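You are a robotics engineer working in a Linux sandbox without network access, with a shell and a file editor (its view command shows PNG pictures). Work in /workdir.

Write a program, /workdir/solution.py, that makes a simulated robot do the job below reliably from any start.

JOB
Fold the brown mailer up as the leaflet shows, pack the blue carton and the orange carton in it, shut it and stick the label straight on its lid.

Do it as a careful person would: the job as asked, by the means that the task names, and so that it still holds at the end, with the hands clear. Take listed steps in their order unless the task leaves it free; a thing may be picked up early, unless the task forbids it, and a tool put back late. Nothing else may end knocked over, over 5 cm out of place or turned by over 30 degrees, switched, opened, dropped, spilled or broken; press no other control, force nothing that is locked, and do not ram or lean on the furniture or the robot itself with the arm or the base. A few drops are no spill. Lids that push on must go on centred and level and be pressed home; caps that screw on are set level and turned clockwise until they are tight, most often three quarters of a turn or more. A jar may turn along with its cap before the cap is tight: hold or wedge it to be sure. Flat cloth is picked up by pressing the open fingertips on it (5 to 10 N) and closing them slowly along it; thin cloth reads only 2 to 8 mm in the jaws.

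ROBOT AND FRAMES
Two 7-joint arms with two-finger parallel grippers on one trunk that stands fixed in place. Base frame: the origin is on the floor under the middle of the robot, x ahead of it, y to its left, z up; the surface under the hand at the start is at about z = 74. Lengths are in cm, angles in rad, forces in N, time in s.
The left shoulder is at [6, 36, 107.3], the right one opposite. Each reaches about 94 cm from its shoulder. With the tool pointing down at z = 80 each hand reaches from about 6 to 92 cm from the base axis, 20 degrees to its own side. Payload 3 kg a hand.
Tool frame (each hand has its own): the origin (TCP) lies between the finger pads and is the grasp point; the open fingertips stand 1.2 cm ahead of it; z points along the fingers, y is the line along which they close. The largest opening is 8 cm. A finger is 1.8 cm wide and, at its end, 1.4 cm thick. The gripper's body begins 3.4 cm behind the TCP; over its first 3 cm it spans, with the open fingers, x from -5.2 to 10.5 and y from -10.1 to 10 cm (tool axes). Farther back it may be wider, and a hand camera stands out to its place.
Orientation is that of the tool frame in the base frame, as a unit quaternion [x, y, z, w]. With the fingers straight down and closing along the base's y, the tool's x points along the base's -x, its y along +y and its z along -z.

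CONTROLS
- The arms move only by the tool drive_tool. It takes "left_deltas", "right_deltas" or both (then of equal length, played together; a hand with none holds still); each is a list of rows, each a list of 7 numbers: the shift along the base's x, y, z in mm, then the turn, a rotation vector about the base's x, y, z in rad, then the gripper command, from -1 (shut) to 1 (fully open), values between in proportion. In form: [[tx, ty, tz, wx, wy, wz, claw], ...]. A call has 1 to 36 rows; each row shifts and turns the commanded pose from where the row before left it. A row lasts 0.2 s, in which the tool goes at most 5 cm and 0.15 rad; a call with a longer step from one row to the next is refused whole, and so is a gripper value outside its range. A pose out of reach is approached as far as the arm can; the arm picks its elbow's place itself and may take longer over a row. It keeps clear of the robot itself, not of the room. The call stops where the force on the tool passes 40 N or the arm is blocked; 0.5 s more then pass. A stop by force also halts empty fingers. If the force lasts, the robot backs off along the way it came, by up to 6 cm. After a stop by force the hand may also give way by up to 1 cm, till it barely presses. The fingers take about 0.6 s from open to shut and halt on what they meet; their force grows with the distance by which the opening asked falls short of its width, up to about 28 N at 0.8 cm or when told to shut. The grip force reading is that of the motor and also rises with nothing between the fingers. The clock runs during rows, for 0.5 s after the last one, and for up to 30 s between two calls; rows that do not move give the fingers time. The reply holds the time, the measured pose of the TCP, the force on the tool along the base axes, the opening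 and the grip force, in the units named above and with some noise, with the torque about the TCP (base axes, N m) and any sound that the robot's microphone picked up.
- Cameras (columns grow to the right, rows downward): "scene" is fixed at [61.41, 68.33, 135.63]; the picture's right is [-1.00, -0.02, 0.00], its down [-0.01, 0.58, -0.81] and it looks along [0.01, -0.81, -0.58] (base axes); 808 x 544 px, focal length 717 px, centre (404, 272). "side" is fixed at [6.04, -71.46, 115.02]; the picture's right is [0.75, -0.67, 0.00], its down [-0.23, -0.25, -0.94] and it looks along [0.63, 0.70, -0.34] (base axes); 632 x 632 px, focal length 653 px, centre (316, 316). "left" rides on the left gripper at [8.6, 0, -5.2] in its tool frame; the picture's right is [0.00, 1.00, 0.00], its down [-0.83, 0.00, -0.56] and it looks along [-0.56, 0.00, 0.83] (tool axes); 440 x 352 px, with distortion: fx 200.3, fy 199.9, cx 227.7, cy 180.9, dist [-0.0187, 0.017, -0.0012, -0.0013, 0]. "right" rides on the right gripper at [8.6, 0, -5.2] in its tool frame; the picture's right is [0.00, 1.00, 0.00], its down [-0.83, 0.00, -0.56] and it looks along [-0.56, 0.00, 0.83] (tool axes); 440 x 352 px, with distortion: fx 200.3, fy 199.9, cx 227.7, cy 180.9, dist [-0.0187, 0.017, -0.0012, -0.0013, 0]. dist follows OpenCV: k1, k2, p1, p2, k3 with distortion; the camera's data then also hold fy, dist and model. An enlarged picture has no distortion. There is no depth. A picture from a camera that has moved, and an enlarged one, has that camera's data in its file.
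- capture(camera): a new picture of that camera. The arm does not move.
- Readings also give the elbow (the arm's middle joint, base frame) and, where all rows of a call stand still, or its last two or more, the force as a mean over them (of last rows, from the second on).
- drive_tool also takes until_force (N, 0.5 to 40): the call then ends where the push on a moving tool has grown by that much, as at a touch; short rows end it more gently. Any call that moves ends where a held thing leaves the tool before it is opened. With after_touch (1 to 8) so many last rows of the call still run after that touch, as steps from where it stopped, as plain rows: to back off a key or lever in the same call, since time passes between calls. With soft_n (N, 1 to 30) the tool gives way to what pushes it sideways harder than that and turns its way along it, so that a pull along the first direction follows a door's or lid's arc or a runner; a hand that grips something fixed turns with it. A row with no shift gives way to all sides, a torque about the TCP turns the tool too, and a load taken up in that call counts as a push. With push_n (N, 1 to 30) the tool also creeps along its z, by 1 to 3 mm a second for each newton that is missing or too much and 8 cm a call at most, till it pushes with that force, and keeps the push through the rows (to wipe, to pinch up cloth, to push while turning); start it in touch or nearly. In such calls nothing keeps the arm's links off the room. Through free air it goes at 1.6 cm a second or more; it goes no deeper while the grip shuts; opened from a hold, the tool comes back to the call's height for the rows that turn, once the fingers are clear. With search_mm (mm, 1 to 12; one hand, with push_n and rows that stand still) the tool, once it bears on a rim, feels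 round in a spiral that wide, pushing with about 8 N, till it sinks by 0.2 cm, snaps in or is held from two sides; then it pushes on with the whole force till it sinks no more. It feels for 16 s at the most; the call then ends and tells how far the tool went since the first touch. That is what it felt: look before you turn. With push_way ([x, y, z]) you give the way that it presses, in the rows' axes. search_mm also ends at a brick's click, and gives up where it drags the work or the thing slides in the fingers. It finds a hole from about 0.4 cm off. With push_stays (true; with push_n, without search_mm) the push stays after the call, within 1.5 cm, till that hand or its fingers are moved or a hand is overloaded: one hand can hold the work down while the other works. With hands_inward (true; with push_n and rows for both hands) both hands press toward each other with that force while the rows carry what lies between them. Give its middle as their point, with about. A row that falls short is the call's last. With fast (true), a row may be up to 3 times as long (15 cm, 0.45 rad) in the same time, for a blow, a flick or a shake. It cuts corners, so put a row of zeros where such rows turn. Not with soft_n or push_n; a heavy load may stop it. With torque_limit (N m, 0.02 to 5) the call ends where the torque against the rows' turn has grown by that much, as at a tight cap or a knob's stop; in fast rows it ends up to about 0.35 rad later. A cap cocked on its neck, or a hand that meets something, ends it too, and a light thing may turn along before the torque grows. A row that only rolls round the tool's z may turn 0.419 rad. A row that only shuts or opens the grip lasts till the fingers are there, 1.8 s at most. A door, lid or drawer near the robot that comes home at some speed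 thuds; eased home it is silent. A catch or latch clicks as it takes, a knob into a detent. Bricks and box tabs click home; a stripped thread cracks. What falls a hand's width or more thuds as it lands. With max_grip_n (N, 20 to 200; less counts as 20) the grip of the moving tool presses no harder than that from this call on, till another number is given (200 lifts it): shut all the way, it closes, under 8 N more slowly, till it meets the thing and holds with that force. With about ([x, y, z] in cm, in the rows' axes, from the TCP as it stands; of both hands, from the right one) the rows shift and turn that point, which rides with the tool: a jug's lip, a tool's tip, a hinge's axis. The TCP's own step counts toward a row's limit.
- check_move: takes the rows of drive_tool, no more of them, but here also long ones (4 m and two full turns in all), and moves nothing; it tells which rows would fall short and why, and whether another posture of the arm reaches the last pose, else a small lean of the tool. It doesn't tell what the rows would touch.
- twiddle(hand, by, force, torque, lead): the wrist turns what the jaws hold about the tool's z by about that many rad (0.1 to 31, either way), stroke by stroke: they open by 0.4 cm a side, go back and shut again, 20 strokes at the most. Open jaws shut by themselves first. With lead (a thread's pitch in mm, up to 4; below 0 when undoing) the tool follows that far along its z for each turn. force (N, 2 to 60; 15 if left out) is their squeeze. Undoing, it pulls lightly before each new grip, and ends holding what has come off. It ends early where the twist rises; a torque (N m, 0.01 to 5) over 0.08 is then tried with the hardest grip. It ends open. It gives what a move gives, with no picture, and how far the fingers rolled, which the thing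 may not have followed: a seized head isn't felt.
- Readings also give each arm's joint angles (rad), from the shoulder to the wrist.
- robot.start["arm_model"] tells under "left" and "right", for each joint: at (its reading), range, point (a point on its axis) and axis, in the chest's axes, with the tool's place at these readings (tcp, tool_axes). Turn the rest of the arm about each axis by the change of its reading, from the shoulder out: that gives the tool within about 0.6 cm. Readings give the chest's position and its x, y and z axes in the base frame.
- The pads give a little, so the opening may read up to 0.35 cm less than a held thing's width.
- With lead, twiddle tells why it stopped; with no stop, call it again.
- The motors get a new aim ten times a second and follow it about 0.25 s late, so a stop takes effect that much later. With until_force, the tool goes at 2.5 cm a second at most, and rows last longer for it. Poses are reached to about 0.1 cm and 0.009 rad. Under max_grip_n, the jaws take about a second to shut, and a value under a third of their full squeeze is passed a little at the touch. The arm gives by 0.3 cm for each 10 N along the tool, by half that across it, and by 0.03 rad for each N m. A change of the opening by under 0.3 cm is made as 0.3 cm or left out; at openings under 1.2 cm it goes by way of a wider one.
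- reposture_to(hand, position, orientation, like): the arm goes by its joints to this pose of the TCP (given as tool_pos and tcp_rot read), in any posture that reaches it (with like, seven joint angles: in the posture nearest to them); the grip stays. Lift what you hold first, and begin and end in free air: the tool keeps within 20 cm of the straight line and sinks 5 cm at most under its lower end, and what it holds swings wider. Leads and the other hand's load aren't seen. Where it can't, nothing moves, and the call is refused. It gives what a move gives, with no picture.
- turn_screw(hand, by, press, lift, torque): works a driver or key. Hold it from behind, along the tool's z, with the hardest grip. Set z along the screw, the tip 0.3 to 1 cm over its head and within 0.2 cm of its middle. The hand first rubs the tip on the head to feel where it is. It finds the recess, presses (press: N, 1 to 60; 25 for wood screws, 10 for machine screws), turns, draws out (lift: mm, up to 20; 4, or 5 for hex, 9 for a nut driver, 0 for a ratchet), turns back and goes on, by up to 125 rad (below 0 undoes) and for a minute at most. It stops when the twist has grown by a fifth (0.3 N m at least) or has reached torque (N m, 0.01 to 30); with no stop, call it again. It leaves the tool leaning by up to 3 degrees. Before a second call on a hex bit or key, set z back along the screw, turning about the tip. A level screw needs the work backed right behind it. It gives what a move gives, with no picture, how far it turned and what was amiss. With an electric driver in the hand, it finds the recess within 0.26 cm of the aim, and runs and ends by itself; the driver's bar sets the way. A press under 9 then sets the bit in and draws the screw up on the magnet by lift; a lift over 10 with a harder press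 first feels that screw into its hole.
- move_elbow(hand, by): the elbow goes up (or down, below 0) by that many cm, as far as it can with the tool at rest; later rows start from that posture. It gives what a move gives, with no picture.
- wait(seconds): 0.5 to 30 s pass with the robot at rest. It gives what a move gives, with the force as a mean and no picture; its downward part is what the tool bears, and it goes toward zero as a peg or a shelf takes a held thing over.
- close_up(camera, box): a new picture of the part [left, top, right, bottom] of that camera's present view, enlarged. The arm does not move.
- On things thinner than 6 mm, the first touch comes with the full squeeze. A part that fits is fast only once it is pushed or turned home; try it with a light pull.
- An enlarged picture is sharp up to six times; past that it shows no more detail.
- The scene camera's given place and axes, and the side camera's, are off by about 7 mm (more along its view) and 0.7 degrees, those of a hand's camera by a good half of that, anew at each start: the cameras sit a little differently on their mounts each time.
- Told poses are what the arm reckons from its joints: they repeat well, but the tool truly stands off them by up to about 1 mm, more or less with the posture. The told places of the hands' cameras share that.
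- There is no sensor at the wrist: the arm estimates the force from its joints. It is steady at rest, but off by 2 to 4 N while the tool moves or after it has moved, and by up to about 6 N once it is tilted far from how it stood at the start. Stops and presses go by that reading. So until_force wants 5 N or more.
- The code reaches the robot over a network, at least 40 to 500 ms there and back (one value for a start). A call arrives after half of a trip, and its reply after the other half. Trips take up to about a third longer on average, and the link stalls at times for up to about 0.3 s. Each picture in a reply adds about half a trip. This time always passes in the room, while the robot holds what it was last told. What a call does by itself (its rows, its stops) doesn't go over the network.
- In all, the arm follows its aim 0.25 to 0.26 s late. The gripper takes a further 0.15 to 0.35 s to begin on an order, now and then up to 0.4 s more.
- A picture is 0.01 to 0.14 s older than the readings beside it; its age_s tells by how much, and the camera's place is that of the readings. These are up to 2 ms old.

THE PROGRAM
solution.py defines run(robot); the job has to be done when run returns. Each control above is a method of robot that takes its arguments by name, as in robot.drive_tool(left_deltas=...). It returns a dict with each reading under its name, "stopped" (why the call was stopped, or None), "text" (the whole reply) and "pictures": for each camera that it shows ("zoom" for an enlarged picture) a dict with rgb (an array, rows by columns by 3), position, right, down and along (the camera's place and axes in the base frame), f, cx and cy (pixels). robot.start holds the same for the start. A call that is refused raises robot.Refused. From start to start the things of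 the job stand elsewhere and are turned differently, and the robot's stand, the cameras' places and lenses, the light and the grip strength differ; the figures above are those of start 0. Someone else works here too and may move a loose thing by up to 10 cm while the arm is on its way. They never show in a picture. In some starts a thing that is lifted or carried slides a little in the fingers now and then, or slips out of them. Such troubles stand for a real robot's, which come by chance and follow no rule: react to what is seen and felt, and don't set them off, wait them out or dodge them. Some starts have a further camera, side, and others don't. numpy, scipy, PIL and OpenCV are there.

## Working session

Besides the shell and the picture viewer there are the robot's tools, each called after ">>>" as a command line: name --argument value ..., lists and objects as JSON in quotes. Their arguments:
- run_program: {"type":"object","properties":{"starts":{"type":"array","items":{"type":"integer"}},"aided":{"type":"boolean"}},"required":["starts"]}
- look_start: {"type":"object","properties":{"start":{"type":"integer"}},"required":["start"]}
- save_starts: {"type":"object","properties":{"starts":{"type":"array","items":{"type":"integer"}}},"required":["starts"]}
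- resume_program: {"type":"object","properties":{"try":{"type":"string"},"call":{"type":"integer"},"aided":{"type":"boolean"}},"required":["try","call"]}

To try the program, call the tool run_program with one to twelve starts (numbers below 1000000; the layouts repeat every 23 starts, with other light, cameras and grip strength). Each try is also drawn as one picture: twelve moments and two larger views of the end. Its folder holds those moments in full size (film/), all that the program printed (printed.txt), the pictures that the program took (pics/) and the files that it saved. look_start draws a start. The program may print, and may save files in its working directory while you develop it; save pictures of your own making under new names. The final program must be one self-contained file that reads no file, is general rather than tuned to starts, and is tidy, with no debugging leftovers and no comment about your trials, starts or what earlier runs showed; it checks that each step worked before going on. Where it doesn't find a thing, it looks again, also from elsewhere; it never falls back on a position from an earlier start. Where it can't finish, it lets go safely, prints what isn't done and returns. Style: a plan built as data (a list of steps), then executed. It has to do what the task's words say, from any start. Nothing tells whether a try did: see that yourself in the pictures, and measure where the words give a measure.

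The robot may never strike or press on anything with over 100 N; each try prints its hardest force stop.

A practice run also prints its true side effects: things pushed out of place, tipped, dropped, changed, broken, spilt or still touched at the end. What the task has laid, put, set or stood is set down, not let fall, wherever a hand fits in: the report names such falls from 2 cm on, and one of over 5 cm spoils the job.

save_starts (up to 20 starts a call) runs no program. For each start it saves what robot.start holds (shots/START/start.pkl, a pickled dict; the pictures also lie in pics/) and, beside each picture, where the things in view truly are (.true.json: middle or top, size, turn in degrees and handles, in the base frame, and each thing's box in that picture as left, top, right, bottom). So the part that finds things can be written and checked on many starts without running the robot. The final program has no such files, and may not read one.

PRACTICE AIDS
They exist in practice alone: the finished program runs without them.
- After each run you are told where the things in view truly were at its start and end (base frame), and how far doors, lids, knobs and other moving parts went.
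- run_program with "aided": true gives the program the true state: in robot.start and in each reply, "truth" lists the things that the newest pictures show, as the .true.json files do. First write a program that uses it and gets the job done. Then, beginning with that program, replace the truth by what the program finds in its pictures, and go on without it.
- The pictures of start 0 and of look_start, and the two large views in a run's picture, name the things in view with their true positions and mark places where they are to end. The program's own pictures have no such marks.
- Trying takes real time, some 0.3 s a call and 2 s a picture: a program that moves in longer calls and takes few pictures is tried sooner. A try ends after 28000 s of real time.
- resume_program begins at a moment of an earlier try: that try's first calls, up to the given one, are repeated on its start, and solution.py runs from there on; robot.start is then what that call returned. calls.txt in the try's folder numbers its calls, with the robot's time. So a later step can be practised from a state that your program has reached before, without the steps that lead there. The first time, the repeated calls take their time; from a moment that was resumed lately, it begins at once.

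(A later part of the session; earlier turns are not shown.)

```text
truly, at the end (base frame, cm): brown mailer middle [56.5, -8.0, 74.2], turned -92.0 degrees; blue carton middle [66.2, -44.7, 75.1], turned 90.0 degrees; brown mailer inside top [56.9, -8.1, 74.3], turned -92.0 degrees; orange carton middle [78.2, -45.1, 75.1], turned -164.0 degrees; label middle [71.6, 23.8, 81.5], turned -76.0 degrees; brown mailer right lid wing middle [62.7, -17.9, 84.7], turned to 8.1 degrees (shut 90.0, open 0.0); brown mailer left lid wing middle [63.8, 1.3, 84.7], turned to 0.9 degrees (shut 90.0, open 0.0); brown mailer left inner wall middle [57.2, 9.4, 74.2], turned to 0.4 degrees (shut 90.0, open 0.0); brown mailer right back ear middle [63.0, -18.8, 76.5], turned to -32.3 degrees (shut 90.0, open 0.0); brown mailer left back ear middle [63.7, 2.2, 76.5], turned to -28.3 degrees (shut 90.0, open 0.0); brown mailer right inner wall middle [55.7, -25.4, 74.2], turned to 0.1 degrees (shut 90.0, open 0.0); brown mailer left wall top middle [57.1, 6.4, 74.2], turned to -0.4 degrees (shut 90.0, open 0.0); label feeder middle [76.1, 24.8, 77.7], turned -76.0 degrees; brown mailer right wall top middle [55.8, -22.5, 74.2], turned to -0.1 degrees (shut 90.0, open 0.0); brown mailer tuck flap middle [64.5, -8.4, 92.0], turned to 0.1 degrees (shut 90.0, open 0.0); brown mailer left outer wall middle [56.9, 3.5, 74.2], turned to 0.0 degrees (shut 90.0, open 0.0)
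truly, parts that move: brown mailer left front ear turns from 90 (shut) to 0 (open) degrees: -0 at the start, -28.1 to -0 on the way, -12.4 at the end; brown mailer front wall turns from 90 (shut) to 0 (open) degrees: 0 at the start, 0 to 146.8 on the way, 71.3 at the end; brown mailer left outer wall turns from 90 (shut) to 0 (open) degrees: -0 at the start, -0.9 to 3.7 on the way, 0 at the end; brown mailer left wall top turns from 90 (shut) to 0 (open) degrees: -0 at the start, -0.5 to 1.7 on the way, -0.4 at the end; brown mailer left inner wall turns from 90 (shut) to 0 (open) degrees: -0 at the start, -0 to 1.4 on the way, 0.4 at the end; brown mailer tuck flap turns from 90 (shut) to 0 (open) degrees: -0 at the start, -0 to 0.2 on the way, 0.1 at the end; brown mailer right front ear turns from 90 (shut) to 0 (open) degrees: -0 at the start, -28.1 to 153.3 on the way, 89.3 at the end; brown mailer left lid wing turns from 90 (shut) to 0 (open) degrees: 0 at the start, 0 to 1.2 on the way, 0.9 at the end
GAVE UP fold the right ears in every try has failed

start 206: the program ran to its end; ended at 735 s after 344 calls; force stops 3, the hardest at 40 N; side effects: none; picture: runs/078_start206/film.png
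truly, at the start (base frame, cm): brown mailer middle [67.6, -6.8, 74.1], turned 44.0 degrees; blue carton middle [75.2, -34.5, 75.1], turned -40.0 degrees; brown mailer inside top [67.3, -6.5, 74.3], turned 44.0 degrees; orange carton middle [55.2, -30.7, 75.1], turned 101.0 degrees; label middle [77.2, 30.5, 81.5], turned -93.0 degrees; brown mailer right lid wing middle [63.3, 11.5, 74.1], turned to 0.0 degrees (shut 90.0, open 0.0); brown mailer tuck flap middle [51.3, 10.1, 74.1], turned to -0.0 degrees (shut 90.0, open 0.0); brown mailer lid middle [56.5, 4.7, 74.1], turned to -0.0 degrees (shut 90.0, open 0.0); brown mailer right back ear middle [69.9, 6.5, 74.1], turned to 0.0 degrees (shut 90.0, open 0.0); brown mailer back wall middle [62.0, -1.0, 74.1], turned to -0.0 degrees (shut 90.0, open 0.0); brown mailer left lid wing middle [49.5, -2.0, 74.1], turned to 0.0 degrees (shut 90.0, open 0.0); brown mailer left front ear middle [65.4, -20.0, 74.1], turned to -0.0 degrees (shut 90.0, open 0.0); brown mailer left inner wall middle [55.1, -18.9, 74.1], turned to 0.0 degrees (shut 90.0, open 0.0); brown mailer left wall top middle [57.2, -16.9, 74.1], turned to 0.0 degrees (shut 90.0, open 0.0); brown mailer left outer wall middle [59.4, -14.8, 74.1], turned to -0.0 degrees (shut 90.0, open 0.0); brown mailer right outer wall middle [75.9, 1.3, 74.1], turned to -0.0 degrees (shut 90.0, open 0.0)
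truly, at the end (base frame, cm): brown mailer middle [56.8, 10.2, 74.1], turned -92.0 degrees; blue carton middle [57.3, 14.5, 75.4], turned -93.0 degrees; brown mailer inside top [57.2, 10.2, 74.3], turned -92.0 degrees; orange carton middle [57.1, 7.7, 75.4], turned 89.0 degrees; label middle [56.9, 7.0, 79.4], turned -91.0 degrees; brown mailer left wall top middle [57.0, 18.7, 79.5], turned to 89.7 degrees (shut 90.0, open 0.0); brown mailer right wall top middle [56.5, 1.7, 79.5], turned to 90.2 degrees (shut 90.0, open 0.0); brown mailer left outer wall middle [57.1, 19.0, 76.8], turned to 89.5 degrees (shut 90.0, open 0.0); brown mailer right back ear middle [59.5, 1.6, 76.6], turned to 89.5 degrees (shut 90.0, open 0.0); brown mailer left lid wing middle [57.1, 17.9, 77.3], turned to 88.8 degrees (shut 90.0, open 0.0); brown mailer left inner wall middle [57.0, 18.3, 76.9], turned to 89.5 degrees (shut 90.0, open 0.0); brown mailer right outer wall middle [56.5, 1.3, 76.8], turned to 89.5 degrees (shut 90.0, open 0.0); brown mailer right lid wing middle [56.5, 2.5, 77.3], turned to 88.8 degrees (shut 90.0, open 0.0); brown mailer right inner wall middle [56.5, 2.1, 76.8], turned to 89.0 degrees (shut 90.0, open 0.0); brown mailer left front ear middle [54.0, 18.8, 76.7], turned to 89.5 degrees (shut 90.0, open 0.0); label feeder middle [81.8, 30.2, 77.7], turned -93.0 degrees
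truly, parts that move: brown mailer right lid wing turns from 90 (shut) to 0 (open) degrees: 0 at the start, -10.7 to 153.7 on the way, 88.8 at the end; brown mailer tuck flap turns from 90 (shut) to 0 (open) degrees: -0 at the start, -0 to 102.5 on the way, 88 at the end; brown mailer lid turns from 90 (shut) to 0 (open) degrees: -0 at the start, -20.6 to 91.5 on the way, 91.5 at the end; brown mailer right back ear turns from 90 (shut) to 0 (open) degrees: 0 at the start, -63 to 150.8 on the way, 89.5 at the end; brown mailer back wall turns from 90 (shut) to 0 (open) degrees: -0 at the start, -0.1 to 158.6 on the way, 91 at the end; brown mailer left lid wing turns from 90 (shut) to 0 (open) degrees: 0 at the start, -1.5 to 154.4 on the way, 88.8 at the end; brown mailer left front ear turns from 90 (shut) to 0 (open) degrees: -0 at the start, -26.2 to 149.4 on the way, 89.5 at the end; brown mailer left inner wall turns from 90 (shut) to 0 (open) degrees: 0 at the start, -0.5 to 99.7 on the way, 89.5 at the end
END

start 207: the program ran to its end; ended at 309 s after 158 calls; force stops 3, the hardest at 40 N; side effects: none; picture: runs/078_start207/film.png
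truly, at the start (base frame, cm): brown mailer middle [59.4, -3.4, 74.1], turned -157.0 degrees; blue carton middle [61.6, -42.1, 75.1], turned 76.0 degrees; brown mailer inside top [59.6, -3.8, 74.3], turned -157.0 degrees; orange carton middle [51.9, -35.4, 75.1], turned 75.0 degrees; label middle [69.2, 24.1, 81.5], turned -77.0 degrees; brown mailer right lid wing middle [56.7, -21.9, 74.1], turned to 0.0 degrees (shut 90.0, open 0.0); brown mailer right back ear middle [52.5, -14.9, 74.1], turned to 0.0 degrees (shut 90.0, open 0.0); brown mailer front wall middle [56.3, 4.0, 74.1], turned to 0.0 degrees (shut 90.0, open 0.0); brown mailer right front ear middle [46.3, -0.3, 74.1], turned to -0.0 degrees (shut 90.0, open 0.0); brown mailer tuck flap middle [68.5, -25.0, 74.1], turned to -0.0 degrees (shut 90.0, open 0.0); brown mailer lid middle [65.6, -18.1, 74.1], turned to -0.0 degrees (shut 90.0, open 0.0); brown mailer right inner wall middle [43.3, -10.1, 74.1], turned to -0.0 degrees (shut 90.0, open 0.0); brown mailer left front ear middle [66.3, 8.1, 74.1], turned to -0.0 degrees (shut 90.0, open 0.0); brown mailer right wall top middle [46.0, -9.0, 74.1], turned to -0.0 degrees (shut 90.0, open 0.0); brown mailer right outer wall middle [48.8, -7.8, 74.1], turned to -0.0 degrees (shut 90.0, open 0.0); brown mailer back wall middle [62.5, -10.8, 74.1], turned to -0.0 degrees (shut 90.0, open 0.0)
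truly, at the end (base frame, cm): brown mailer middle [54.2, -3.9, 74.2], turned -101.0 degrees; blue carton middle [61.6, -42.1, 75.1], turned 76.0 degrees; brown mailer inside top [54.6, -4.0, 74.3], turned -101.0 degrees; orange carton middle [51.0, -35.2, 75.1], turned 180.0 degrees; label middle [69.2, 24.1, 81.5], turned -77.0 degrees; brown mailer right lid wing middle [61.5, -15.1, 84.2], turned to -1.9 degrees (shut 90.0, open 0.0); brown mailer left lid wing middle [64.9, 3.8, 84.2], turned to 0.6 degrees (shut 90.0, open 0.0); label feeder middle [73.6, 25.2, 77.7], turned -77.0 degrees; brown mailer left inner wall middle [57.4, 13.2, 74.2], turned to 0.3 degrees (shut 90.0, open 0.0); brown mailer left back ear middle [63.0, 5.3, 76.3], turned to -17.5 degrees (shut 90.0, open 0.0); brown mailer left wall top middle [56.9, 10.3, 74.2], turned to 0.2 degrees (shut 90.0, open 0.0); brown mailer right back ear middle [59.1, -15.8, 76.3], turned to -18.2 degrees (shut 90.0, open 0.0); brown mailer left outer wall middle [56.3, 7.4, 74.2], turned to -0.4 degrees (shut 90.0, open 0.0); brown mailer tuck flap middle [65.8, -6.1, 91.1], turned to -0.0 degrees (shut 90.0, open 0.0); brown mailer left front ear middle [49.9, 7.8, 76.6], turned to -12.9 degrees (shut 90.0, open 0.0); brown mailer right inner wall middle [51.0, -21.1, 74.2], turned to 0.1 degrees (shut 90.0, open 0.0)
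truly, parts that move: brown mailer right lid wing turns from 90 (shut) to 0 (open) degrees: 0 at the start, -4.8 to 24 on the way, -1.9 at the end; brown mailer right back ear turns from 90 (shut) to 0 (open) degrees: 0 at the start, -59.7 to 0.1 on the way, -18.2 at the end; brown mailer front wall turns from 90 (shut) to 0 (open) degrees: 0 at the start, -0.8 to 147 on the way, 79.3 at the end; brown mailer right front ear turns from 90 (shut) to 0 (open) degrees: -0 at the start, -28.4 to -0 on the way, -12.9 at the end; brown mailer tuck flap turns from 90 (shut) to 0 (open) degrees: -0 at the start, -0 to -0 on the way, -0 at the end; brown mailer lid turns from 90 (shut) to 0 (open) degrees: -0 at the start, -4 to 7.9 on the way, -1.2 at the end; brown mailer right inner wall turns from 90 (shut) to 0 (open) degrees: -0 at the start, -0 to 0.2 on the way, 0.1 at the end; brown mailer left front ear turns from 90 (shut) to 0 (open) degrees: -0 at the start, -28.4 to 1 on the way, -12.9 at the end
GAVE UP fold the right ears in every try has failed

start 214: the program ran to its end; ended at 308 s after 136 calls; force stops 3, the hardest at 57 N; side effects: none; picture: runs/078_start214/film.png
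truly, at the start (base frame, cm): brown mailer middle [57.1, -19.0, 74.1], turned -47.0 degrees; blue carton middle [76.6, -35.7, 75.1], turned 106.0 degrees; brown mailer inside top [57.4, -18.7, 74.3], turned -47.0 degrees; orange carton middle [77.6, -45.3, 75.1], turned 121.0 degrees; label middle [79.9, 20.9, 81.5], turned -65.0 degrees; brown mailer right front ear middle [58.6, -32.3, 74.1], turned to -0.0 degrees (shut 90.0, open 0.0); brown mailer front wall middle [51.2, -24.4, 74.1], turned to 0.0 degrees (shut 90.0, open 0.0); brown mailer left lid wing middle [62.4, -1.0, 74.1], turned to 0.0 degrees (shut 90.0, open 0.0); brown mailer right outer wall middle [64.8, -27.4, 74.1], turned to -0.0 degrees (shut 90.0, open 0.0); brown mailer left back ear middle [55.5, -5.6, 74.1], turned to 0.0 degrees (shut 90.0, open 0.0); brown mailer right wall top middle [66.9, -29.6, 74.1], turned to 0.0 degrees (shut 90.0, open 0.0); label feeder middle [84.0, 22.8, 77.7], turned -65.0 degrees; brown mailer tuck flap middle [74.3, -3.1, 74.1], turned to -0.0 degrees (shut 90.0, open 0.0); brown mailer left front ear middle [43.9, -16.3, 74.1], turned to -0.0 degrees (shut 90.0, open 0.0); brown mailer right inner wall middle [68.8, -31.8, 74.1], turned to 0.0 degrees (shut 90.0, open 0.0); brown mailer lid middle [68.8, -8.2, 74.1], turned to -0.0 degrees (shut 90.0, open 0.0)
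truly, at the end (base frame, cm): brown mailer middle [59.6, -6.4, 74.2], turned -84.0 degrees; blue carton middle [76.6, -35.7, 75.1], turned 106.0 degrees; brown mailer inside top [60.0, -6.3, 74.3], turned -84.0 degrees; orange carton middle [77.6, -45.3, 75.1], turned 121.0 degrees; label middle [79.9, 20.9, 81.5], turned -65.0 degrees; brown mailer left lid wing middle [66.1, 4.0, 84.6], turned to 0.3 degrees (shut 90.0, open 0.0); brown mailer right lid wing middle [67.9, -15.1, 84.7], turned to 8.1 degrees (shut 90.0, open 0.0); brown mailer left back ear middle [65.5, 4.9, 76.4], turned to -30.1 degrees (shut 90.0, open 0.0); brown mailer right inner wall middle [61.4, -23.7, 74.2], turned to 0.1 degrees (shut 90.0, open 0.0); brown mailer left inner wall middle [57.7, 11.0, 74.2], turned to 0.1 degrees (shut 90.0, open 0.0); brown mailer left wall top middle [58.0, 8.0, 74.2], turned to 0.1 degrees (shut 90.0, open 0.0); brown mailer right wall top middle [61.1, -20.8, 74.2], turned to 0.2 degrees (shut 90.0, open 0.0); brown mailer tuck flap middle [68.7, -5.4, 91.8], turned to -0.0 degrees (shut 90.0, open 0.0); brown mailer left outer wall middle [58.3, 5.1, 74.2], turned to -0.2 degrees (shut 90.0, open 0.0); brown mailer right back ear middle [67.8, -16.0, 76.4], turned to -32.7 degrees (shut 90.0, open 0.0); brown mailer right outer wall middle [60.8, -17.8, 74.2], turned to -0.0 degrees (shut 90.0, open 0.0)
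truly, parts that move: brown mailer right front ear turns from 90 (shut) to 0 (open) degrees: -0 at the start, -28 to 162.2 on the way, 95.5 at the end; brown mailer front wall turns from 90 (shut) to 0 (open) degrees: 0 at the start, -0.3 to 147 on the way, 78.8 at the end; brown mailer left lid wing turns from 90 (shut) to 0 (open) degrees: 0 at the start, 0 to 0.4 on the way, 0.3 at the end; brown mailer right outer wall turns from 90 (shut) to 0 (open) degrees: -0 at the start, -0.1 to 1.3 on the way, -0 at the end; brown mailer left back ear turns from 90 (shut) to 0 (open) degrees: 0 at the start, -69.3 to 0.1 on the way, -30.1 at the end; brown mailer right wall top turns from 90 (shut) to 0 (open) degrees: 0 at the start, 0 to 0.3 on the way, 0.2 at the end; brown mailer tuck flap turns from 90 (shut) to 0 (open) degrees: -0 at the start, -0 to -0 on the way, -0 at the end; brown mailer left front ear turns from 90 (shut) to 0 (open) degrees: -0 at the start, -28 to -0 on the way, -12.7 at the end
GAVE UP fold the right ears in every try has failed

start 216: the program ran to its end; ended at 362 s after 206 calls; force stops 3, the hardest at 47 N; side effects: none; picture: runs/078_start216/film.png
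truly, at the start (base frame, cm): brown mailer middle [67.0, -21.6, 74.1], turned 40.0 degrees; blue carton middle [61.9, -47.2, 75.1], turned -39.0 degrees; brown mailer inside top [66.7, -21.3, 74.3], turned 40.0 degrees; orange carton middle [77.8, -40.6, 75.1], turned 12.0 degrees; label middle [69.1, 9.8, 81.5], turned -121.0 degrees; brown mailer left inner wall middle [53.6, -32.7, 74.1], turned to 0.0 degrees (shut 90.0, open 0.0); brown mailer left wall top middle [55.8, -30.9, 74.1], turned to 0.0 degrees (shut 90.0, open 0.0); brown mailer tuck flap middle [52.0, -3.5, 74.1], turned to -0.0 degrees (shut 90.0, open 0.0); brown mailer left outer wall middle [58.1, -29.0, 74.1], turned to -0.0 degrees (shut 90.0, open 0.0); brown mailer left back ear middle [53.6, -22.4, 74.1], turned to 0.0 degrees (shut 90.0, open 0.0); brown mailer lid middle [56.8, -9.3, 74.1], turned to -0.0 degrees (shut 90.0, open 0.0); brown mailer right lid wing middle [64.1, -3.1, 74.1], turned to 0.0 degrees (shut 90.0, open 0.0); brown mailer left front ear middle [63.7, -34.6, 74.1], turned to -0.0 degrees (shut 90.0, open 0.0); label feeder middle [73.0, 7.5, 77.7], turned -121.0 degrees; brown mailer left lid wing middle [49.3, -15.4, 74.1], turned to 0.0 degrees (shut 90.0, open 0.0); brown mailer back wall middle [61.8, -15.4, 74.1], turned to -0.0 degrees (shut 90.0, open 0.0)
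truly, at the end (base frame, cm): brown mailer middle [49.5, -18.4, 74.3], turned -109.0 degrees; blue carton middle [49.1, -51.6, 75.1], turned -1.0 degrees; brown mailer inside top [49.9, -18.5, 74.4], turned -109.0 degrees; orange carton middle [78.1, -48.0, 75.1], turned 90.0 degrees; label middle [69.1, 9.8, 81.5], turned -121.0 degrees; brown mailer left lid wing middle [61.6, -12.2, 84.0], turned to 0.5 degrees (shut 90.0, open 0.0); label feeder middle [73.0, 7.5, 77.7], turned -121.0 degrees; brown mailer left back ear middle [59.4, -10.3, 76.3], turned to -12.5 degrees (shut 90.0, open 0.0); brown mailer right lid wing middle [55.4, -30.4, 84.2], turned to -2.0 degrees (shut 90.0, open 0.0); brown mailer left inner wall middle [55.1, -1.9, 74.2], turned to 0.7 degrees (shut 90.0, open 0.0); brown mailer left wall top middle [54.2, -4.6, 74.2], turned to 0.6 degrees (shut 90.0, open 0.0); brown mailer tuck flap middle [61.2, -22.1, 91.0], turned to 0.0 degrees (shut 90.0, open 0.0); brown mailer left outer wall middle [53.2, -7.5, 74.2], turned to 0.8 degrees (shut 90.0, open 0.0); brown mailer lid middle [58.4, -21.3, 84.0], turned to -1.7 degrees (shut 90.0, open 0.0); brown mailer left front ear middle [47.1, -6.1, 76.5], turned to -9.2 degrees (shut 90.0, open 0.0); brown mailer right back ear middle [53.0, -30.7, 76.4], turned to -24.7 degrees (shut 90.0, open 0.0)
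truly, parts that move: brown mailer left inner wall turns from 90 (shut) to 0 (open) degrees: 0 at the start, -1.1 to 2.8 on the way, 0.7 at the end; brown mailer left wall top turns from 90 (shut) to 0 (open) degrees: 0 at the start, -1.5 to 3.6 on the way, 0.6 at the end; brown mailer tuck flap turns from 90 (shut) to 0 (open) degrees: -0 at the start, -0 to 0.1 on the way, 0 at the end; brown mailer left outer wall turns from 90 (shut) to 0 (open) degrees: -0 at the start, -1.5 to 5.3 on the way, 0.8 at the end; brown mailer left back ear turns from 90 (shut) to 0 (open) degrees: 0 at the start, -66 to 0.1 on the way, -12.5 at the end; brown mailer lid turns from 90 (shut) to 0 (open) degrees: -0 at the start, -6.1 to 7.4 on the way, -1.7 at the end; brown mailer right lid wing turns from 90 (shut) to 0 (open) degrees: 0 at the start, -5.4 to 25.1 on the way, -2 at the end; brown mailer left front ear turns from 90 (shut) to 0 (open) degrees: -0 at the start, -27.9 to 0.2 on the way, -9.2 at the end
GAVE UP fold the right ears in every try has failed

start 217: the program ran to its end; ended at 431 s after 171 calls; force stops 2, the hardest at 40 N; side effects: none; picture: runs/078_start217/film.png
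truly, at the start (base frame, cm): brown mailer middle [65.1, 1.3, 74.1], turned 53.0 degrees; blue carton middle [61.7, -25.5, 75.1], turned 168.0 degrees; brown mailer inside top [64.8, 1.5, 74.3], turned 53.0 degrees; orange carton middle [75.8, -23.2, 75.1], turned -102.0 degrees; label middle [85.3, 29.4, 81.5], turned -62.0 degrees; brown mailer left inner wall middle [54.7, -12.7, 74.1], turned to 0.0 degrees (shut 90.0, open 0.0); brown mailer left wall top middle [56.5, -10.3, 74.1], turned to 0.0 degrees (shut 90.0, open 0.0); brown mailer right lid wing middle [58.0, 18.6, 74.1], turned to 0.0 degrees (shut 90.0, open 0.0); brown mailer left front ear middle [65.0, -12.1, 74.1], turned to -0.0 degrees (shut 90.0, open 0.0); brown mailer lid middle [52.3, 10.8, 74.1], turned to -0.0 degrees (shut 90.0, open 0.0); brown mailer tuck flap middle [46.3, 15.3, 74.1], turned to -0.0 degrees (shut 90.0, open 0.0); brown mailer left outer wall middle [58.3, -7.9, 74.1], turned to -0.0 degrees (shut 90.0, open 0.0); brown mailer right back ear middle [65.3, 14.7, 74.1], turned to 0.0 degrees (shut 90.0, open 0.0); brown mailer back wall middle [58.7, 6.1, 74.1], turned to -0.0 degrees (shut 90.0, open 0.0); brown mailer left back ear middle [52.3, -2.7, 74.1], turned to 0.0 degrees (shut 90.0, open 0.0); brown mailer left lid wing middle [46.5, 3.2, 74.1], turned to 0.0 degrees (shut 90.0, open 0.0)
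truly, at the end (base frame, cm): brown mailer middle [58.1, 10.1, 74.2], turned -91.0 degrees; blue carton middle [61.7, -25.5, 75.1], turned 168.0 degrees; brown mailer inside top [58.5, 10.1, 74.3], turned -91.0 degrees; orange carton middle [75.8, -23.2, 75.1], turned -102.0 degrees; label middle [85.3, 29.4, 81.5], turned -62.0 degrees; brown mailer right lid wing middle [64.3, 0.3, 84.7], turned to 7.7 degrees (shut 90.0, open 0.0); brown mailer left lid wing middle [65.1, 19.6, 84.7], turned to 0.4 degrees (shut 90.0, open 0.0); brown mailer left inner wall middle [58.5, 27.5, 74.2], turned to 0.4 degrees (shut 90.0, open 0.0); brown mailer right inner wall middle [57.6, -7.3, 74.2], turned to 0.1 degrees (shut 90.0, open 0.0); brown mailer right back ear middle [64.8, -0.5, 76.5], turned to -32.7 degrees (shut 90.0, open 0.0); brown mailer left back ear middle [65.1, 20.5, 76.5], turned to -27.1 degrees (shut 90.0, open 0.0); brown mailer left wall top middle [58.4, 24.6, 74.2], turned to -0.2 degrees (shut 90.0, open 0.0); brown mailer right wall top middle [57.7, -4.4, 74.2], turned to 0.1 degrees (shut 90.0, open 0.0); brown mailer left outer wall middle [58.3, 21.6, 74.2], turned to -0.3 degrees (shut 90.0, open 0.0); brown mailer right outer wall middle [57.8, -1.4, 74.2], turned to 0.2 degrees (shut 90.0, open 0.0); brown mailer tuck flap middle [65.8, 9.9, 92.1], turned to 0.0 degrees (shut 90.0, open 0.0)
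truly, parts that move: brown mailer left inner wall turns from 90 (shut) to 0 (open) degrees: 0 at the start, -0.3 to 1.4 on the way, 0.4 at the end; brown mailer left wall top turns from 90 (shut) to 0 (open) degrees: 0 at the start, -0.5 to 1.7 on the way, -0.2 at the end; brown mailer right lid wing turns from 90 (shut) to 0 (open) degrees: 0 at the start, 0 to 20.1 on the way, 7.7 at the end; brown mailer left front ear turns from 90 (shut) to 0 (open) degrees: -0 at the start, -28.9 to 0.2 on the way, -11.3 at the end; brown mailer lid turns from 90 (shut) to 0 (open) degrees: -0 at the start, -0.6 to 7.9 on the way, -0.6 at the end; brown mailer tuck flap turns from 90 (shut) to 0 (open) degrees: -0 at the start, -0 to 0.1 on the way, 0 at the end; brown mailer left outer wall turns from 90 (shut) to 0 (open) degrees: -0 at the start, -1.2 to 3.7 on the way, -0.3 at the end; brown mailer right back ear turns from 90 (shut) to 0 (open) degrees: 0 at the start, -64.2 to 0.1 on the way, -32.7 at the end
GAVE UP fold the right ears in every try has failed

start 218: the program ran to its end; ended at 370 s after 172 calls; force stops 2, the hardest at 40 N; side effects: none; picture: runs/078_start218/film.png
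truly, at the start (base frame, cm): brown mailer middle [60.6, 6.0, 74.1], turned 175.0 degrees; blue carton middle [70.0, -29.7, 75.1], turned 98.0 degrees; brown mailer inside top [60.6, 5.6, 74.3], turned 175.0 degrees; orange carton middle [69.2, -42.1, 75.1], turned -95.0 degrees; label middle [71.6, 24.4, 81.5], turned -99.0 degrees; brown mailer front wall middle [61.4, 14.0, 74.1], turned to 0.0 degrees (shut 90.0, open 0.0); brown mailer tuck flap middle [58.4, -17.4, 74.1], turned to -0.0 degrees (shut 90.0, open 0.0); brown mailer right front ear middle [50.6, 14.9, 74.1], turned to -0.0 degrees (shut 90.0, open 0.0); brown mailer right outer wall middle [49.2, 7.1, 74.1], turned to -0.0 degrees (shut 90.0, open 0.0); label feeder middle [76.0, 23.7, 77.7], turned -99.0 degrees; brown mailer left front ear middle [72.2, 12.8, 74.1], turned to -0.0 degrees (shut 90.0, open 0.0); brown mailer lid middle [59.1, -9.9, 74.1], turned to -0.0 degrees (shut 90.0, open 0.0); brown mailer right wall top middle [46.2, 7.3, 74.1], turned to -0.0 degrees (shut 90.0, open 0.0); brown mailer right lid wing middle [49.5, -9.1, 74.1], turned to 0.0 degrees (shut 90.0, open 0.0); brown mailer right inner wall middle [43.3, 7.6, 74.1], turned to -0.0 degrees (shut 90.0, open 0.0); brown mailer left outer wall middle [72.1, 4.9, 74.1], turned to -0.0 degrees (shut 90.0, open 0.0)
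truly, at the end (base frame, cm): brown mailer middle [54.9, -5.8, 74.4], turned -102.0 degrees; blue carton middle [76.5, -33.5, 75.1], turned 90.0 degrees; brown mailer inside top [55.3, -5.8, 74.6], turned -102.0 degrees; orange carton middle [69.2, -42.1, 75.1], turned -95.0 degrees; label middle [71.6, 24.4, 81.5], turned -99.0 degrees; brown mailer left lid wing middle [63.4, 2.7, 84.7], turned to 0.4 degrees (shut 90.0, open 0.0); brown mailer right lid wing middle [60.1, -16.2, 85.3], turned to -18.3 degrees (shut 90.0, open 0.0); brown mailer left inner wall middle [58.4, 11.3, 74.2], turned to 0.5 degrees (shut 90.0, open 0.0); brown mailer left back ear middle [63.1, 3.6, 76.5], turned to -11.0 degrees (shut 90.0, open 0.0); label feeder middle [76.0, 23.7, 77.7], turned -99.0 degrees; brown mailer left wall top middle [57.8, 8.4, 74.2], turned to -0.4 degrees (shut 90.0, open 0.0); brown mailer right back ear middle [61.0, -15.9, 77.0], turned to -82.1 degrees (shut 90.0, open 0.0); brown mailer tuck flap middle [62.3, -6.7, 92.4], turned to 0.1 degrees (shut 90.0, open 0.0); brown mailer left outer wall middle [57.2, 5.5, 74.2], turned to 1.9 degrees (shut 90.0, open 0.0); brown mailer left front ear middle [51.1, 6.1, 76.6], turned to -13.3 degrees (shut 90.0, open 0.0); brown mailer right inner wall middle [51.4, -22.8, 74.3], turned to 0.0 degrees (shut 90.0, open 0.0)
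truly, parts that move: brown mailer front wall turns from 90 (shut) to 0 (open) degrees: 0 at the start, -0.4 to 147.1 on the way, 78.4 at the end; brown mailer tuck flap turns from 90 (shut) to 0 (open) degrees: -0 at the start, -0 to 0.1 on the way, 0.1 at the end; brown mailer right front ear turns from 90 (shut) to 0 (open) degrees: -0 at the start, -28.7 to 152.1 on the way, 88.9 at the end; brown mailer right outer wall turns from 90 (shut) to 0 (open) degrees: -0 at the start, -19.2 to 0.8 on the way, -4.9 at the end; brown mailer left front ear turns from 90 (shut) to 0 (open) degrees: -0 at the start, -28.7 to 0.7 on the way, -13.3 at the end; brown mailer lid turns from 90 (shut) to 0 (open) degrees: -0 at the start, -3.2 to 7.8 on the way, -2.8 at the end; brown mailer right wall top turns from 90 (shut) to 0 (open) degrees: -0 at the start, -1.1 to 1.2 on the way, 0.2 at the end; brown mailer right lid wing turns from 90 (shut) to 0 (open) degrees: 0 at the start, -36.6 to 25.3 on the way, -18.3 at the end
GAVE UP fold the right ears in every try has failed
```

```bash
cd /workdir && ls && wc -l src/*.py && ls -d *078* tries/*078* 2>/dev/null | head -20; cat lg.py
```

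```text
__pycache__
arms.py
b.py
ch.py
dev.py
dry.py
ds.py
e1.py
e10.py
e11.py
e12.py
e13.py
e14.py
e15.py
e16.py
e17.py
e18.py
e19.py
e2.py
e20.py
e21.py
e22.py
e23.py
e24.py
e25.py
e26.py
e27.py
e3.py
e4.py
e5.py
e6.py
e7.py
e8.py
e9.py
ed.py
ex.py
geom.py
gx.py
ka.py
kin.py
lay.py
lg.py
lib.py
mk.sh
mon.py
ortho.py
pics
runs
s1.py
s2.py
shots
show.py
solution.py
src
src_076
start0
t1.py
t10.py
t11.py
t12.py
t13.py
t14.py
t15.py
t16.py
t17.py
t18.py
t19.py
t2.py
t20.py
t21.py
t22.py
t23.py
t24.py
t25.py
t26.py
t27.py
t28.py
t29.py
t3.py
t30.py
t31.py
t32.py
t33.py
t34.py
t35.py
t36.py
t37.py
t38.py
t39.py
t4.py
t40.py
t41.py
t42.py
t43.py
t44.py
t45.py
t46.py
t47.py
t48.py
t49.py
t5.py
t50.py
t6.py
t7.py
t8.py
t9.py
tr.py
trk.py
v
  116 src/p1.py
   69 src/p2.py
  168 src/p3.py
  186 src/p4.py
  125 src/p5.py
  205 src/p6.py
  201 src/p7.py
  594 src/p8.py
   70 src/p9.py
 1734 total
"""lg.py RUN [from] [to] : compact log; from/to are call numbers; 's' = summary"""
import sys,glob,re
for d in sorted(glob.glob(f'runs/{sys.argv[1]}*')):
    a=sys.argv[2:]; summary=a[:1]==['s']; lo,hi=(0,9999) if summary else ([int(x) for x in a]+[0,9999][len(a):]); n=0; print('#####',d[5:]); pend=None
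    for l in open(d+'/log.txt'):
        l=l.rstrip(); m=re.match(r'(\d+) \d+s ',l)
        if m: n=int(m[1])
        if not lo<=n<=hi: continue
        l=re.sub(r'STOP stopped in row (\d+) \((\w)\w+ hand\): the force on the tool changed.*',r'touch',l)
        l=re.sub(r'stopped in row (\d+) \((\w)\w+ hand\): the force on the tool passed.*',r'40N row\1 \2',l)
        l=re.sub(r'np.float64\(([^)]*)\)',r'\1',l); l=re.sub(r' \d+s ',' ',l,count=1) if m else l; l=re.sub(r'(hold_down|take_wall|go_home|let_go|set_down|leave_wall|pick):\d+<\w+',r'\1',l)
        if l.startswith('=='): pend=l; continue
        if m and not re.search('STOP|reach|HEARD|REFUSED',l) and (summary or '=' not in l): continue
        if l.startswith('PRINT Could') and '40N' in l or summary and l.endswith('touch'): continue
        if pend: print(pend); pend=None
        print(l.replace('w8.0','').replace('w0.0','')[:200])
```

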